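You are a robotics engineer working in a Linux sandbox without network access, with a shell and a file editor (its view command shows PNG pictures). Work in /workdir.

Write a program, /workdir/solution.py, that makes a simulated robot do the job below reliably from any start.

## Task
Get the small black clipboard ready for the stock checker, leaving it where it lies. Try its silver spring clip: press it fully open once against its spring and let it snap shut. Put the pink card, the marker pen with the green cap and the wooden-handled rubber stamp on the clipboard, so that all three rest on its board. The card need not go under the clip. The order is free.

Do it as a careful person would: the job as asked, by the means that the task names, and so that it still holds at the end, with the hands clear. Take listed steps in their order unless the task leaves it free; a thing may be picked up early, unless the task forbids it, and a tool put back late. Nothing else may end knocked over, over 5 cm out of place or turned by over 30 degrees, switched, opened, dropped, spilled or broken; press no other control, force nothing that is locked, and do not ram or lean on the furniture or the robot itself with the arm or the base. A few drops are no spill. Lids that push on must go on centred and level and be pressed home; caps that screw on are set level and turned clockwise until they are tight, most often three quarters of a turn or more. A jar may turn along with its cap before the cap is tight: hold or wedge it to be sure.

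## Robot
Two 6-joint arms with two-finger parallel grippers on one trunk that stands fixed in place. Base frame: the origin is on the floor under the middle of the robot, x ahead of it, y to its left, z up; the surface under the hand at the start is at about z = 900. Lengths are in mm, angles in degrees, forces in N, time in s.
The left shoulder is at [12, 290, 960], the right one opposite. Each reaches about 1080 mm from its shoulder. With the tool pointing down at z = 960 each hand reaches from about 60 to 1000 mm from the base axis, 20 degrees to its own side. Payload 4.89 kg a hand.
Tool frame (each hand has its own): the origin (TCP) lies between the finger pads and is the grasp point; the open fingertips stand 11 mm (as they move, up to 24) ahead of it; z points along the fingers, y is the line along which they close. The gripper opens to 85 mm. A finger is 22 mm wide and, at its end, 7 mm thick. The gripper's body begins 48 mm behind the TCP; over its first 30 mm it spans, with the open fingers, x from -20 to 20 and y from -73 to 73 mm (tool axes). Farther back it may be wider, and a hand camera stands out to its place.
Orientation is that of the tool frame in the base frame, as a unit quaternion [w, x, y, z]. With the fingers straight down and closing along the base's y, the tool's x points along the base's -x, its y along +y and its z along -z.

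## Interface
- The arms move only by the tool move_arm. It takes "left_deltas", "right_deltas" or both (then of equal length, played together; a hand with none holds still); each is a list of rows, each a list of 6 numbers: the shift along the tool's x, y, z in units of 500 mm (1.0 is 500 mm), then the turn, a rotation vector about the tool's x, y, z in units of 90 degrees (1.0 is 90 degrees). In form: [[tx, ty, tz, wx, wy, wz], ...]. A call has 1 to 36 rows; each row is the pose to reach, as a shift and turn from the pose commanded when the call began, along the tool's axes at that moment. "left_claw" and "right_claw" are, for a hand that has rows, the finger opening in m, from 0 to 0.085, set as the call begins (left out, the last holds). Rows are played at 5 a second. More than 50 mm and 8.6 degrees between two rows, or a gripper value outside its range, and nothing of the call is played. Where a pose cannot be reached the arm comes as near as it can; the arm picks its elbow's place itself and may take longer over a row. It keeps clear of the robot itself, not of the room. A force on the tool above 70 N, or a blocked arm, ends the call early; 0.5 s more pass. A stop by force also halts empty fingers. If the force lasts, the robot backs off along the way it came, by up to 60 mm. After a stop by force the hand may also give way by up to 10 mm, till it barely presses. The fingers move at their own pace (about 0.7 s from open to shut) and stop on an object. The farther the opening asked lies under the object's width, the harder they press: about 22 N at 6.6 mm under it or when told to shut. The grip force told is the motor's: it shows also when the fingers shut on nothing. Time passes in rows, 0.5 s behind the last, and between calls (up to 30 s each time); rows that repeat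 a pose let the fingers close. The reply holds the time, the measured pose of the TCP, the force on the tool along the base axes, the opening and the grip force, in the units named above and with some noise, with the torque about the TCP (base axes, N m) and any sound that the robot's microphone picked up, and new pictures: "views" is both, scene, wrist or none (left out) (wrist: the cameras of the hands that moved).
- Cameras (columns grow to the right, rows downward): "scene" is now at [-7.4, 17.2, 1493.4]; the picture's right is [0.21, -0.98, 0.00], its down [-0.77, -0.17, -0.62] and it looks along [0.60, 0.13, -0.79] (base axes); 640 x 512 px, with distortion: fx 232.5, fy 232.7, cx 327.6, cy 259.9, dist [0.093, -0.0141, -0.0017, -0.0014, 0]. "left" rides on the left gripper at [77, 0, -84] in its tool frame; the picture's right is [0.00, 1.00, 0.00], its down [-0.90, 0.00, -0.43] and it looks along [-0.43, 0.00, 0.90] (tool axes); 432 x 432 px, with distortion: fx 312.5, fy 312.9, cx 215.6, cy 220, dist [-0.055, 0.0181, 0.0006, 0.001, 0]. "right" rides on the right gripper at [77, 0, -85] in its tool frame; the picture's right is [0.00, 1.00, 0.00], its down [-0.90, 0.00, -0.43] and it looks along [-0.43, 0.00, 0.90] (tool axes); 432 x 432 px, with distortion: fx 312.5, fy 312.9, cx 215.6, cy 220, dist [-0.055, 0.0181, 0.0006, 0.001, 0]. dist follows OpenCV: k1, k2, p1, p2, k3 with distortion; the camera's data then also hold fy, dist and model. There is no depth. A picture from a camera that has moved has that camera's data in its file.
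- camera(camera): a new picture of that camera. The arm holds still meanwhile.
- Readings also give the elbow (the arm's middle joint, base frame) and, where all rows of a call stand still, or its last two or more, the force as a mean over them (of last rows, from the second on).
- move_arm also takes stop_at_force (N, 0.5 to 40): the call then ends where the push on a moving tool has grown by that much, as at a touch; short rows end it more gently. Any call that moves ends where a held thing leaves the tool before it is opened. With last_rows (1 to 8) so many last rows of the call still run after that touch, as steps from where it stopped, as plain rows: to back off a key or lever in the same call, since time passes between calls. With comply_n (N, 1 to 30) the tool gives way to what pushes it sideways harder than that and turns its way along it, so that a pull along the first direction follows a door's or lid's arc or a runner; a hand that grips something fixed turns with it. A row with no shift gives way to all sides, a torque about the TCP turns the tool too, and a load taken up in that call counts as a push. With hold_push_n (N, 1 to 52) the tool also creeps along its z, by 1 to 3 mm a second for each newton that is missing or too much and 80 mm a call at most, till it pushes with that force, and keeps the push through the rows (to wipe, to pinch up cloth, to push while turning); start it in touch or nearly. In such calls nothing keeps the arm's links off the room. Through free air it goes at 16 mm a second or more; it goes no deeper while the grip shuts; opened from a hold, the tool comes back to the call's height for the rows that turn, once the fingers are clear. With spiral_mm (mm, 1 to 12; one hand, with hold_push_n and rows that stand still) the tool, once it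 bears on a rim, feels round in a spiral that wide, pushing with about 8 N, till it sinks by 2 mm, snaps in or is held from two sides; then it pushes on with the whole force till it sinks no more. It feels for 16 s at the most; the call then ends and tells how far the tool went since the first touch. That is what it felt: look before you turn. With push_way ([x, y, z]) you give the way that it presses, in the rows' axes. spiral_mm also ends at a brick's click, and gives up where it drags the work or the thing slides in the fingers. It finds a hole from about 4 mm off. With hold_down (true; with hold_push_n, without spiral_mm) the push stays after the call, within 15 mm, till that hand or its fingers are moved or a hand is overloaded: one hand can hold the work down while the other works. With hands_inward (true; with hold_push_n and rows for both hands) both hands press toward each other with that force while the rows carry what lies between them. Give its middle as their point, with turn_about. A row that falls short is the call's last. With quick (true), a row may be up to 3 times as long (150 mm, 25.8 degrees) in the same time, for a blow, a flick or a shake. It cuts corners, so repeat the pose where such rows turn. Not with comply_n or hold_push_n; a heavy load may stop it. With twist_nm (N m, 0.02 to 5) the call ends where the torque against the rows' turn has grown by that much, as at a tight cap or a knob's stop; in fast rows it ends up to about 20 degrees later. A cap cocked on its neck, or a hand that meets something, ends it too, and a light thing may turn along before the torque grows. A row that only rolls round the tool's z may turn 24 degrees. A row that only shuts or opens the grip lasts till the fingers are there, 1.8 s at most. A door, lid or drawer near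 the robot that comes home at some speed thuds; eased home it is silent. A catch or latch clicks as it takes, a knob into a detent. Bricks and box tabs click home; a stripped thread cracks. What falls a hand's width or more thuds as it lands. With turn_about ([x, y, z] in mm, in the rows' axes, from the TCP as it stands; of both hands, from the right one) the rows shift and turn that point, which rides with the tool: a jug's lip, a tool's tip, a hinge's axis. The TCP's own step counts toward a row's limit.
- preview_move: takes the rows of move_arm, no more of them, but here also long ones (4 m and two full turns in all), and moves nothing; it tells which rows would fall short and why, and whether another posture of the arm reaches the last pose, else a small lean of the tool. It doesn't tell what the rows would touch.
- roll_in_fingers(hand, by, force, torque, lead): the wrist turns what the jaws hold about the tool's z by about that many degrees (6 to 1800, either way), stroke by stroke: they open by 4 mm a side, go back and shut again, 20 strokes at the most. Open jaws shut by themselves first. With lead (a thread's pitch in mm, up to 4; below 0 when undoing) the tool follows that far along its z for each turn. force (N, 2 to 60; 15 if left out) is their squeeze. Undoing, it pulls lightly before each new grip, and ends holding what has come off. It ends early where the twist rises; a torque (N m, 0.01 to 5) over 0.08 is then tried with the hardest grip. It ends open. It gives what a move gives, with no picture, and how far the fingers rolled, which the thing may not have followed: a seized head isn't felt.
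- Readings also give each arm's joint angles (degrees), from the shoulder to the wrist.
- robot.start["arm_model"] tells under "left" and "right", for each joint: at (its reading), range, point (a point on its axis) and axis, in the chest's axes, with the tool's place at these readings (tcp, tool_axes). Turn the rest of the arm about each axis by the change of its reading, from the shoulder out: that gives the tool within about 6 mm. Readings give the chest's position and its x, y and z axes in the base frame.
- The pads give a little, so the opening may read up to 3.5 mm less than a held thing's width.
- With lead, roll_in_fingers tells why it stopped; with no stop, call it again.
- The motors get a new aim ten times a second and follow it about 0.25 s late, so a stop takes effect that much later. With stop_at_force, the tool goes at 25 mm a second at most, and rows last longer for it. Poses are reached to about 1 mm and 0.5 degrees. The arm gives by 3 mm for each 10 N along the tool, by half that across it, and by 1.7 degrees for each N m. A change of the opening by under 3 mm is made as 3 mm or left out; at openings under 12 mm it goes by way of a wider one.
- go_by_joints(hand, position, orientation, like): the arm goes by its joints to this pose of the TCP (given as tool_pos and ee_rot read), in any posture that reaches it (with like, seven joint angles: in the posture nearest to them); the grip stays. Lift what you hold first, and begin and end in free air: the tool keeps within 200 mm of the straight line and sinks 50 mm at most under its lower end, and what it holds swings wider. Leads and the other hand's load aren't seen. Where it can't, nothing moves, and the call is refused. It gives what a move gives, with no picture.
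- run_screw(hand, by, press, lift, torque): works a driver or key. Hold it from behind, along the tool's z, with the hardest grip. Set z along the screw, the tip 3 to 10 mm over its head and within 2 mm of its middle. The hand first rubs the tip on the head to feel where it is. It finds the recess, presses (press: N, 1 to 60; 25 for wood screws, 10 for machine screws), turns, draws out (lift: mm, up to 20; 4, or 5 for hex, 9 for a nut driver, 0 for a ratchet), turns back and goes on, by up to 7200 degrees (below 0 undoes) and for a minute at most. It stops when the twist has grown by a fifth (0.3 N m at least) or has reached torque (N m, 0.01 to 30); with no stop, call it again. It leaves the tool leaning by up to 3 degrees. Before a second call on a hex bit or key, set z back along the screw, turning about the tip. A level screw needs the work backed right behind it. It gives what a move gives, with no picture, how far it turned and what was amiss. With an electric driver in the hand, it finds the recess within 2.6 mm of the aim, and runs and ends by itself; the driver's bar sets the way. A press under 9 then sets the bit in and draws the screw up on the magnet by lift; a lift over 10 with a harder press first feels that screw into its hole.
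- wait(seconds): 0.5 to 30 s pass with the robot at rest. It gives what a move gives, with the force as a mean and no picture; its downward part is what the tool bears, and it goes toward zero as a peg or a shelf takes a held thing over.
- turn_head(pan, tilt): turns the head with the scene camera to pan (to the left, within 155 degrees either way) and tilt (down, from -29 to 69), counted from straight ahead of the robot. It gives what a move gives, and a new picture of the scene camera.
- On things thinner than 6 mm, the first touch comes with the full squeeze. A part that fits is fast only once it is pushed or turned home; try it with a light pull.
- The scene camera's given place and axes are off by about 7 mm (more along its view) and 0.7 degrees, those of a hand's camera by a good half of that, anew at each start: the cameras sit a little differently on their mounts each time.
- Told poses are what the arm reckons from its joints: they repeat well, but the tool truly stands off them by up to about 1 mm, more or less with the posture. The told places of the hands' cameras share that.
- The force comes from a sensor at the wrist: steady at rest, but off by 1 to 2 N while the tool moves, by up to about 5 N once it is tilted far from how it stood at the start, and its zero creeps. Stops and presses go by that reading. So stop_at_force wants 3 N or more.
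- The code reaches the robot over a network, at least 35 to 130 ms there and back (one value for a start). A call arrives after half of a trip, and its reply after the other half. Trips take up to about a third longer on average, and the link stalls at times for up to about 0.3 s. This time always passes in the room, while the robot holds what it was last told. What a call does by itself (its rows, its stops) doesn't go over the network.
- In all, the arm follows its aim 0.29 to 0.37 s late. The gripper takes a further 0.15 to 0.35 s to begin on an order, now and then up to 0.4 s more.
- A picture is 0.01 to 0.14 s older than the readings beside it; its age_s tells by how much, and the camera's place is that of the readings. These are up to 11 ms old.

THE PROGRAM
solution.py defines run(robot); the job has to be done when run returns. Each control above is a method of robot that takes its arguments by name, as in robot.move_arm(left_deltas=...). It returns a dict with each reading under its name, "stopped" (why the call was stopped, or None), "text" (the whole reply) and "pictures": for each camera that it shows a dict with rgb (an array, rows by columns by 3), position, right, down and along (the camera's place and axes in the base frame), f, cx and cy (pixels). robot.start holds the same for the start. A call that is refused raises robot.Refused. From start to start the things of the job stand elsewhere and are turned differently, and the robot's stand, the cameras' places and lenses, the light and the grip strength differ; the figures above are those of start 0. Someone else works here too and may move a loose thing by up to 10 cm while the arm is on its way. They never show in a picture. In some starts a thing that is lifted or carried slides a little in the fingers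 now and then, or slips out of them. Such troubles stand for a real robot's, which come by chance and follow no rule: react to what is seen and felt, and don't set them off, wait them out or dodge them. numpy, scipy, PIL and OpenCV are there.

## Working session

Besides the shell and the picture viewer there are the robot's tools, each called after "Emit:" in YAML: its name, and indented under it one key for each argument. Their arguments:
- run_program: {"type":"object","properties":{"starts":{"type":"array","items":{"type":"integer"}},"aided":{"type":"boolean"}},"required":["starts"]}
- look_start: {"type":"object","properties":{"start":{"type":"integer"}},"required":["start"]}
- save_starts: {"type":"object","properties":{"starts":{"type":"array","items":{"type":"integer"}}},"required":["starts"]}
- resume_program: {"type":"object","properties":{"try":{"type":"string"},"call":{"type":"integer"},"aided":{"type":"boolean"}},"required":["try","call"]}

Start 0 reads:
clock: 0.0
left_tool_pos: [455.6, 131.7, 1210.2]
left_ee_rot: [0.0, 0.0, 1.0, 0.0]
left_wrist_force: [0.0, 0.0, 0.0]
left_wrist_torque: [0.0, 0.0, 0.0]
left_finger_gap: 85.1
left_grasp_force: 0.1
left_joint angles: [20.2, -2.1, 0.0, 82.2, 80.1, 90.0, 20.2]
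left_elbow: [43.0, 418.9, 1385.0]
right_tool_pos: [488.5, -275.4, 1158.1]
right_ee_rot: [0.0, 0.0, 1.0, 0.0]
right_wrist_force: [0.0, 0.0, 0.0]
right_wrist_torque: [0.0, 0.0, 0.0]
right_finger_gap: 85.1
right_grasp_force: 0.1
right_joint angles: [1.4, -8.1, 0.0, 95.2, 87.1, 90.0, 1.5]
right_elbow: [-0.0, -414.1, 1380.8]
chest position: [-0.0, 0.0, 960.0]
chest axes: [[1.0, 0.0, 0.0], [0.0, 1.0, 0.0], [0.0, 0.0, 1.0]]
head pan, tilt: [12.3, 51.7]
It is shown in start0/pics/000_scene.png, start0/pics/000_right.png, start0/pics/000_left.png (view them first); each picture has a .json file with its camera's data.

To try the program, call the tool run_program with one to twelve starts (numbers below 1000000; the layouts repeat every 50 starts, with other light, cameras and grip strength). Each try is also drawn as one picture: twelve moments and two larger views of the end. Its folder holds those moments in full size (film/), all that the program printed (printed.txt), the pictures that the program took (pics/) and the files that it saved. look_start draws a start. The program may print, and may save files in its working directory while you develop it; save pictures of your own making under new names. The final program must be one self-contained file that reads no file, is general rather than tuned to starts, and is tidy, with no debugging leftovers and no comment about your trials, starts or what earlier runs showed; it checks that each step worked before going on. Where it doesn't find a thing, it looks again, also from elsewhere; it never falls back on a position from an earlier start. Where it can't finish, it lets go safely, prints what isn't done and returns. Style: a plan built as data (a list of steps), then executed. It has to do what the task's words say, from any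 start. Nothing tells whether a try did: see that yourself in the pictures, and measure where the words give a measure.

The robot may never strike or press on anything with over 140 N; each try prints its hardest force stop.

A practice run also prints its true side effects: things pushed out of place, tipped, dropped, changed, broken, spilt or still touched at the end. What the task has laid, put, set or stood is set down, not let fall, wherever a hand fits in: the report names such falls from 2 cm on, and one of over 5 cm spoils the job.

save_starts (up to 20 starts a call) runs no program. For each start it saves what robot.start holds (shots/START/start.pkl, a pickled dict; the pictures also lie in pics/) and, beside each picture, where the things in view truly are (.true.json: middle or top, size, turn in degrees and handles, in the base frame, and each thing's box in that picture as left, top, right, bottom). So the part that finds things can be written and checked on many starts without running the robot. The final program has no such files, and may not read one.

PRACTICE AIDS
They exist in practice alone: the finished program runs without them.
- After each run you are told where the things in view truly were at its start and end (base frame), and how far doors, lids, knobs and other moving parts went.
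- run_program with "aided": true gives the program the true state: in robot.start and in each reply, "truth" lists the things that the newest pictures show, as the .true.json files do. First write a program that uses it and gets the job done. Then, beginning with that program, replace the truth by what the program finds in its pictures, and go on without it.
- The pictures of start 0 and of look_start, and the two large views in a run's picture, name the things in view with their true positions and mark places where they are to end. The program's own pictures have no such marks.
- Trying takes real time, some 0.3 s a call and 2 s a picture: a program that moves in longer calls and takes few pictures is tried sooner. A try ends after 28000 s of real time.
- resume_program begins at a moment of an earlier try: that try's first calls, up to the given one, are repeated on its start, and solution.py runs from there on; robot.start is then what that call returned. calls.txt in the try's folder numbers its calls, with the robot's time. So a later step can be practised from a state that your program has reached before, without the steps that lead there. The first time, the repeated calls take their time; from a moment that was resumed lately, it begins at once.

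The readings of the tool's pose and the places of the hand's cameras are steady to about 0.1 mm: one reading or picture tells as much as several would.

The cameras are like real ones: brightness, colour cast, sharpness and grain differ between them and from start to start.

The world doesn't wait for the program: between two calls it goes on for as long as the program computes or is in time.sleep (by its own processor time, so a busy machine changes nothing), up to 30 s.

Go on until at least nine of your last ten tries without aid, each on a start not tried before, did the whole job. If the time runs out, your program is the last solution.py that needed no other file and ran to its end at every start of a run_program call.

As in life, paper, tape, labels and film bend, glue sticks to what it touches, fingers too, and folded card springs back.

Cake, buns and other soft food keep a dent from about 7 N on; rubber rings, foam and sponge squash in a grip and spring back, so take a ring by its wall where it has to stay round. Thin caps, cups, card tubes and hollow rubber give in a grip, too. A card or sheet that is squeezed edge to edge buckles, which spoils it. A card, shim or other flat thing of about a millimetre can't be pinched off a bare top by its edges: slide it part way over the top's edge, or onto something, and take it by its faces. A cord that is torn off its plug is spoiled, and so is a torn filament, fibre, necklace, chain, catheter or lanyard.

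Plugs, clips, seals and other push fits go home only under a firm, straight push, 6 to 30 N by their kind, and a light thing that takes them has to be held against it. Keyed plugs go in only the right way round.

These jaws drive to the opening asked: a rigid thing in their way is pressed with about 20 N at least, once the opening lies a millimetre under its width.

```bash
cd /workdir; ls -laR . | head -60; for f in start0/pics/*.json; do echo $f; cat $f; echo; done; nproc; python3 -V; python3 -c "import cv2, scipy, numpy; print(cv2.__version__, scipy.__version__, numpy.__version__)"; pip list 2>/dev/null
```

```text
.:
total 16
drwxr-xr-x  4 agent agent 4096 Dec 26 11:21 .
drwxr-xr-x 22 root  root  4096 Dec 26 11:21 ..
drwxr-xr-x  2 agent agent 4096 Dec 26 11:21 pics
drwxr-xr-x  3 agent agent 4096 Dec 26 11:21 start0

./pics:
total 8
drwxr-xr-x 2 agent agent 4096 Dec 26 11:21 .
drwxr-xr-x 4 agent agent 4096 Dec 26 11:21 ..

./start0:
total 12
drwxr-xr-x 3 agent agent 4096 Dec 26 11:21 .
drwxr-xr-x 4 agent agent 4096 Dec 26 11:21 ..
drwxr-xr-x 2 agent agent 4096 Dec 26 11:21 pics

./start0/pics:
total 968
drwxr-xr-x 2 agent agent   4096 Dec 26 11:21 .
drwxr-xr-x 3 agent agent   4096 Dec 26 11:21 ..
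-rw-r--r-- 1 agent agent    271 Jan  1  1970 000_left.json
-rw-r--r-- 1 agent agent 234990 Jan  1  1970 000_left.png
-rw-r--r-- 1 agent agent    271 Jan  1  1970 000_right.json
-rw-r--r-- 1 agent agent 222917 Jan  1  1970 000_right.png
-rw-r--r-- 1 agent agent    271 Jan  1  1970 000_scene.json
-rw-r--r-- 1 agent agent 504790 Jan  1  1970 000_scene.png
start0/pics/000_left.json
{"position": [378.7, 130.8, 1294.2], "right": [0.0013, 1.0, -0.0008], "down": [0.9027, -0.0008, 0.4302], "along": [0.4302, -0.0013, -0.9027], "f": 312.5, "cx": 215.6, "cy": 220.0, "fy": 312.9, "dist": [-0.055, 0.0181, 0.0006, 0.001, 0], "model": "radial", "age_s": 0.019}
start0/pics/000_right.json
{"position": [411.2, -274.4, 1242.3], "right": [0.0014, 1.0, -0.0006], "down": [0.9033, -0.001, 0.4291], "along": [0.4291, -0.0011, -0.9033], "f": 312.5, "cx": 215.6, "cy": 220.0, "fy": 312.9, "dist": [-0.055, 0.0181, 0.0006, 0.001, 0], "model": "radial", "age_s": 0.018}
start0/pics/000_scene.json
{"position": [-7.4, 17.2, 1493.4], "right": [0.2134, -0.977, 0.0], "down": [-0.7671, -0.1676, -0.6193], "along": [0.605, 0.1322, -0.7852], "f": 232.5, "cx": 327.6, "cy": 259.9, "fy": 232.7, "dist": [0.093, -0.0141, -0.0017, -0.0014, 0], "model": "radial", "age_s": 0.037}
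2
Python 3.13.15
4.12.0 1.16.1 2.3.5
```

View /workdir/start0/pics/000_scene.png

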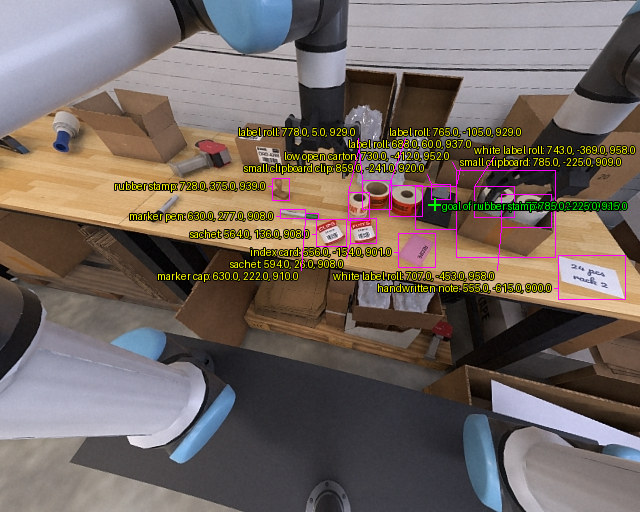

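View /workdir/start0/pics/000_right.png

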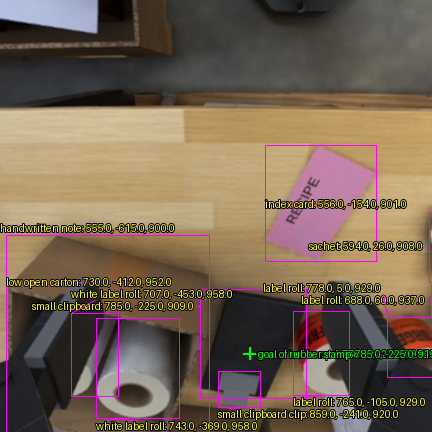

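View /workdir/start0/pics/000_left.png

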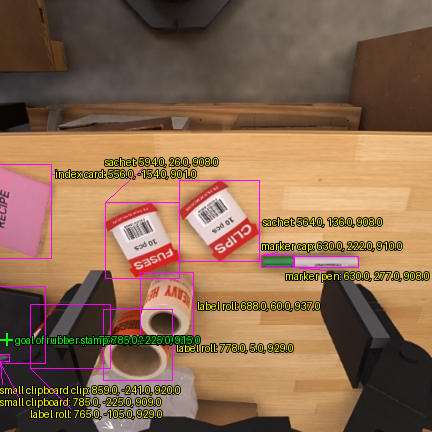

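Emit:
save_starts:
  starts: [0,1,2,3,4,5,6,7,8,9,10,11,12,13,14,15,16,17,18,19]

```text
shots/0: start.pkl, pics/000_scene.true.json, pics/000_right.true.json, pics/000_left.true.json
shots/1: start.pkl, pics/000_scene.true.json, pics/000_right.true.json, pics/000_left.true.json
shots/2: start.pkl, pics/000_scene.true.json, pics/000_right.true.json, pics/000_left.true.json
shots/3: start.pkl, pics/000_scene.true.json, pics/000_right.true.json, pics/000_left.true.json
shots/4: start.pkl, pics/000_scene.true.json, pics/000_right.true.json, pics/000_left.true.json
shots/5: start.pkl, pics/000_scene.true.json, pics/000_right.true.json, pics/000_left.true.json
shots/6: start.pkl, pics/000_scene.true.json, pics/000_right.true.json, pics/000_left.true.json
shots/7: start.pkl, pics/000_scene.true.json, pics/000_right.true.json, pics/000_left.true.json
shots/8: start.pkl, pics/000_scene.true.json, pics/000_right.true.json, pics/000_left.true.json
shots/9: start.pkl, pics/000_scene.true.json, pics/000_right.true.json, pics/000_left.true.json
shots/10: start.pkl, pics/000_scene.true.json, pics/000_right.true.json, pics/000_left.true.json
shots/11: start.pkl, pics/000_scene.true.json, pics/000_right.true.json, pics/000_left.true.json
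shots/12: start.pkl, pics/000_scene.true.json, pics/000_right.true.json, pics/000_left.true.json
shots/13: start.pkl, pics/000_scene.true.json, pics/000_right.true.json, pics/000_left.true.json
shots/14: start.pkl, pics/000_scene.true.json, pics/000_right.true.json, pics/000_left.true.json
shots/15: start.pkl, pics/000_scene.true.json, pics/000_right.true.json, pics/000_left.true.json
shots/16: start.pkl, pics/000_scene.true.json, pics/000_right.true.json, pics/000_left.true.json
shots/17: start.pkl, pics/000_scene.true.json, pics/000_right.true.json, pics/000_left.true.json
shots/18: start.pkl, pics/000_scene.true.json, pics/000_right.true.json, pics/000_left.true.json
shots/19: start.pkl, pics/000_scene.true.json, pics/000_right.true.json, pics/000_left.true.json
```

```bash
cd /workdir; ls shots/0 shots/0/pics; cat shots/0/pics/000_scene.true.json; echo; python3 -c "
import pickle
s=pickle.load(open('shots/0/start.pkl','rb'))
for k,v in s.items():
    if k=='pictures':
        for c,p in v.items(): print(c,{a:(b if a!='rgb' else b.shape) for a,b in p.items()})
    else: print(k,repr(v))
"
```

```text
shots/0:
pics
start.pkl

shots/0/pics:
000_left.json
000_left.png
000_left.true.json
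000_right.json
000_right.png
000_right.true.json
000_scene.json
000_scene.png
000_scene.true.json
{"time_s": 0.0, "things": [{"name": "small clipboard clip", "centre": [859.0, -241.0, 920.0], "handles": [[877.0, -245.0, 929.0]], "moves": "turns", "axis": [0.21, 0.98, 0.0], "pivot": [861.0, -241.0, 920.0], "now": -0.0, "shut_open": [0.0, 25.0], "box": [431, 184, 450, 199]}, {"name": "index card", "centre": [556.0, -154.0, 901.0], "size": [127.0, 76.0, 2.0], "yaw": 157.0, "tilt": 0, "foot_top_z": [900.0, 902.0], "box": [398, 233, 435, 267]}, {"name": "small clipboard", "centre": [785.0, -225.0, 909.0], "size": [110.0, 200.0, 19.0], "yaw": -102.0, "tilt": 0, "foot_top_z": [900.0, 919.0], "box": [415, 186, 456, 229]}, {"name": "marker pen", "centre": [630.0, 277.0, 908.0], "size": [17.0, 16.0, 126.0], "yaw": 0.0, "tilt": 90, "foot_top_z": [900.0, 917.0], "box": [280, 209, 305, 218]}, {"name": "rubber stamp", "centre": [728.0, 375.0, 939.0], "size": [62.0, 32.0, 78.0], "yaw": 73.0, "tilt": 0, "foot_top_z": [900.0, 978.0], "handles": [[728.0, 375.0, 961.0]], "box": [272, 178, 289, 200]}, {"name": "sachet", "centre": [564.0, 136.0, 908.0], "corners": [[622.0, 137.0, 921.0], [583.0, 192.0, 909.0], [504.0, 136.0, 907.0], [543.0, 81.0, 919.0]], "top_z": 921.0, "box": [316, 219, 346, 246]}, {"name": "white label roll", "centre": [743.0, -369.0, 958.0], "size": [84.0, 84.0, 108.0], "yaw": -90.0, "tilt": 0, "foot_top_z": [904.0, 1012.0], "box": [474, 186, 514, 217]}, {"name": "white label roll", "centre": [707.0, -453.0, 958.0], "size": [84.0, 84.0, 108.0], "yaw": -90.0, "tilt": 0, "foot_top_z": [904.0, 1012.0], "box": [501, 194, 551, 227]}, {"name": "sachet", "centre": [594.0, 26.0, 908.0], "corners": [[650.0, 12.0, 921.0], [627.0, 76.0, 909.0], [536.0, 42.0, 907.0], [560.0, -22.0,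 920.0]], "top_z": 921.0, "box": [350, 218, 376, 243]}, {"name": "low open carton", "centre": [730.0, -412.0, 952.0], "size": [200.0, 220.0, 105.0], "yaw": -107.0, "tilt": 0, "foot_top_z": [900.0, 1005.0], "box": [456, 170, 555, 257]}, {"name": "marker cap", "centre": [630.0, 222.0, 910.0], "size": [18.0, 20.0, 45.0], "yaw": 0.0, "tilt": 90, "foot_top_z": [900.0, 920.0], "box": [305, 213, 318, 219]}, {"name": "label roll", "centre": [688.0, 60.0, 937.0], "size": [68.0, 68.0, 75.0], "yaw": -80.0, "tilt": 0, "foot_top_z": [900.0, 975.0], "box": [348, 192, 369, 220]}, {"name": "label roll", "centre": [765.0, -105.0, 929.0], "size": [108.0, 108.0, 58.0], "yaw": -70.0, "tilt": 0, "foot_top_z": [900.0, 958.0], "box": [389, 185, 422, 216]}, {"name": "handwritten note", "centre": [555.0, -615.0, 900.0], "corners": [[617.0, -562.0, 900.0], [520.0, -541.0, 901.0], [493.0, -668.0, 900.0], [590.0, -689.0, 900.0]], "top_z": 901.0, "own_corners": [[520.0, -541.0, 901.0], [493.0, -668.0, 900.0], [590.0, -689.0, 900.0], [617.0, -562.0, 900.0]], "lies_open": 1.0, "box": [558, 255, 625, 299]}, {"name": "label roll", "centre": [778.0, 5.0, 929.0], "size": [100.0, 100.0, 58.0], "yaw": -20.0, "tilt": 0, "foot_top_z": [900.0, 958.0], "box": [362, 180, 391, 209]}]}
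stopped None
text 'clock: 0.0\nleft_tool_pos: [455.6, 131.7, 1210.2]\nleft_ee_rot: [0.0, 0.0, 1.0, 0.0]\nleft_wrist_force: [0.0, 0.0, 0.0]\nleft_wrist_torque: [0.0, 0.0, 0.0]\nleft_finger_gap: 85.1\nleft_grasp_force: 0.1\nleft_joint angles: [20.2, -2.1, 0.0, 82.2, 80.1, 90.0, 20.2]\nleft_elbow: [43.0, 418.9, 1385.0]\nright_tool_pos: [488.5, -275.4, 1158.1]\nright_ee_rot: [0.0, 0.0, 1.0, 0.0]\nright_wrist_force: [0.0, 0.0, 0.0]\nright_wrist_torque: [0.0, 0.0, 0.0]\nright_finger_gap: 85.1\nright_grasp_force: 0.1\nright_joint angles: [1.4, -8.1, 0.0, 95.2, 87.1, 90.0, 1.5]\nright_elbow: [-0.0, -414.1, 1380.8]\nchest position: [-0.0, 0.0, 960.0]\nchest axes: [[1.0, 0.0, 0.0], [0.0, 1.0, 0.0], [0.0, 0.0, 1.0]]\nhead pan, tilt: [12.3, 51.7]'
clock 0.0
left_tool_pos [455.6, 131.7, 1210.2]
left_ee_rot [0.0, 0.0, 1.0, 0.0]
left_wrist_force [0.0, 0.0, 0.0]
left_wrist_torque [0.0, 0.0, 0.0]
left_finger_gap 85.1
left_grasp_force 0.1
left_joint angles [20.2, -2.1, 0.0, 82.2, 80.1, 90.0, 20.2]
left_elbow [43.0, 418.9, 1385.0]
right_tool_pos [488.5, -275.4, 1158.1]
right_ee_rot [0.0, 0.0, 1.0, 0.0]
right_wrist_force [0.0, 0.0, 0.0]
right_wrist_torque [0.0, 0.0, 0.0]
right_finger_gap 85.1
right_grasp_force 0.1
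right_joint angles [1.4, -8.1, 0.0, 95.2, 87.1, 90.0, 1.5]
right_elbow [-0.0, -414.1, 1380.8]
chest position [-0.0, 0.0, 960.0]
chest axes [[1.0, 0.0, 0.0], [0.0, 1.0, 0.0], [0.0, 0.0, 1.0]]
head pan, tilt [12.3, 51.7]
scene {'position': array([  -7.4,   17.2, 1493.4]), 'right': array([ 0.2134, -0.977 ,  0.    ]), 'down': array([-0.7671, -0.1676, -0.6193]), 'along': array([ 0.605 ,  0.1322, -0.7852]), 'f': 232.5, 'cx': 327.6, 'cy': 259.9, 'fy': 232.7, 'dist': array([ 0.093 , -0.0141, -0.0017, -0.0014,  0.    ]), 'model': 'radial', 'age_s': 0.037, 'rgb': (512, 640, 3)}
right {'position': array([ 411.2, -274.4, 1242.3]), 'right': array([ 1.4e-03,  1.0e+00, -6.0e-04]), 'down': array([ 0.9033, -0.001 ,  0.4291]), 'along': array([ 0.4291, -0.0011, -0.9033]), 'f': 312.5, 'cx': 215.6, 'cy': 220.0, 'fy': 312.9, 'dist': array([-0.055 ,  0.0181,  0.0006,  0.001 ,  0.    ]), 'model': 'radial', 'age_s': 0.018, 'rgb': (432, 432, 3)}
left {'position': array([ 378.7,  130.8, 1294.2]), 'right': array([ 1.3e-03,  1.0e+00, -8.0e-04]), 'down': array([ 9.027e-01, -8.000e-04,  4.302e-01]), 'along': array([ 0.4302, -0.0013, -0.9027]), 'f': 312.5, 'cx': 215.6, 'cy': 220.0, 'fy': 312.9, 'dist': array([-0.055 ,  0.0181,  0.0006,  0.001 ,  0.    ]), 'model': 'radial', 'age_s': 0.019, 'rgb': (432, 432, 3)}
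arm_model {'left': {'at': [20.21, -2.07, 0.0, 82.16, 80.11, 89.99, 20.2], 'range': [[-170.0, 170.0], [-95.0, 112.0], [0.0, 0.0], [2.0, 164.0], [-66.0, 273.0], [-170.0, 170.0], [-175.0, 175.0]], 'point': [[60.0, 420.0, 0.0], [12.3, 290.5, 0.0], [12.3, 290.5, 0.0], [43.2, 418.7, 424.7], [405.6, 285.3, 492.2], [361.7, 166.1, 492.2], [455.6, 131.6, 392.2]], 'axis': [[0.0, 0.0, -1.0], [0.3455, 0.9384, 0.0], [0.0, 0.0, 0.0], [0.3455, 0.9384, 0.0], [-0.3455, -0.9384, 0.0], [0.9384, -0.3455, 0.0002], [-0.0002, 0.0002, 1.0]], 'slides': [False, False, False, False, False, False, False], 'tcp': [455.6, 131.5, 250.2], 'tool_axes': [[-1.0, 0.0003, -0.0002], [0.0003, 1.0, -0.0002], [0.0002, -0.0002, -1.0]]}, 'right': {'at': [1.43, -8.05, 0.0, 95.19, 87.11, 90.01, 1.46], 'range': [[-170.0, 170.0], [-95.0, 112.0], [0.0, 0.0], [2.0, 164.0], [-66.0, 273.0], [-170.0, 170.0], [-175.0, 175.0]], 'point': [[60.0, -420.0, 0.0], [56.6, -282.0, 0.0], [56.6, -282.0, 0.0], [0.3, -414.5, 420.8], [391.7, -404.7, 440.3], [388.6, -277.8, 440.3], [488.5, -275.3, 340.3]], 'axis': [[0.0, 0.0, 1.0], [-0.0249, 0.9997, 0.0], [0.0, 0.0, 0.0], [-0.0249, 0.9997, 0.0], [0.0249, -0.9997, 0.0], [-0.9997, -0.0249, 0.0006], [-0.0006, -0.0001, -1.0]], 'slides': [False, False, False, False, False, False, False], 'tcp': [488.4, -275.3, 198.2], 'tool_axes': [[-1.0, 0.0005, 0.0006], [0.0005, 1.0, -0.0001], [-0.0006, -0.0001, -1.0]]}}
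```

Emit:
save_starts:
  starts: [20,21,22,23,24,25,26,27,28,29]

```text
shots/20: start.pkl, pics/000_scene.true.json, pics/000_right.true.json, pics/000_left.true.json
shots/21: start.pkl, pics/000_scene.true.json, pics/000_right.true.json, pics/000_left.true.json
shots/22: start.pkl, pics/000_scene.true.json, pics/000_right.true.json, pics/000_left.true.json
shots/23: start.pkl, pics/000_scene.true.json, pics/000_right.true.json, pics/000_left.true.json
shots/24: start.pkl, pics/000_scene.true.json, pics/000_right.true.json, pics/000_left.true.json
shots/25: start.pkl, pics/000_scene.true.json, pics/000_right.true.json, pics/000_left.true.json
shots/26: start.pkl, pics/000_scene.true.json, pics/000_right.true.json, pics/000_left.true.json
shots/27: start.pkl, pics/000_scene.true.json, pics/000_right.true.json, pics/000_left.true.json
shots/28: start.pkl, pics/000_scene.true.json, pics/000_right.true.json, pics/000_left.true.json
shots/29: start.pkl, pics/000_scene.true.json, pics/000_right.true.json, pics/000_left.true.json
```

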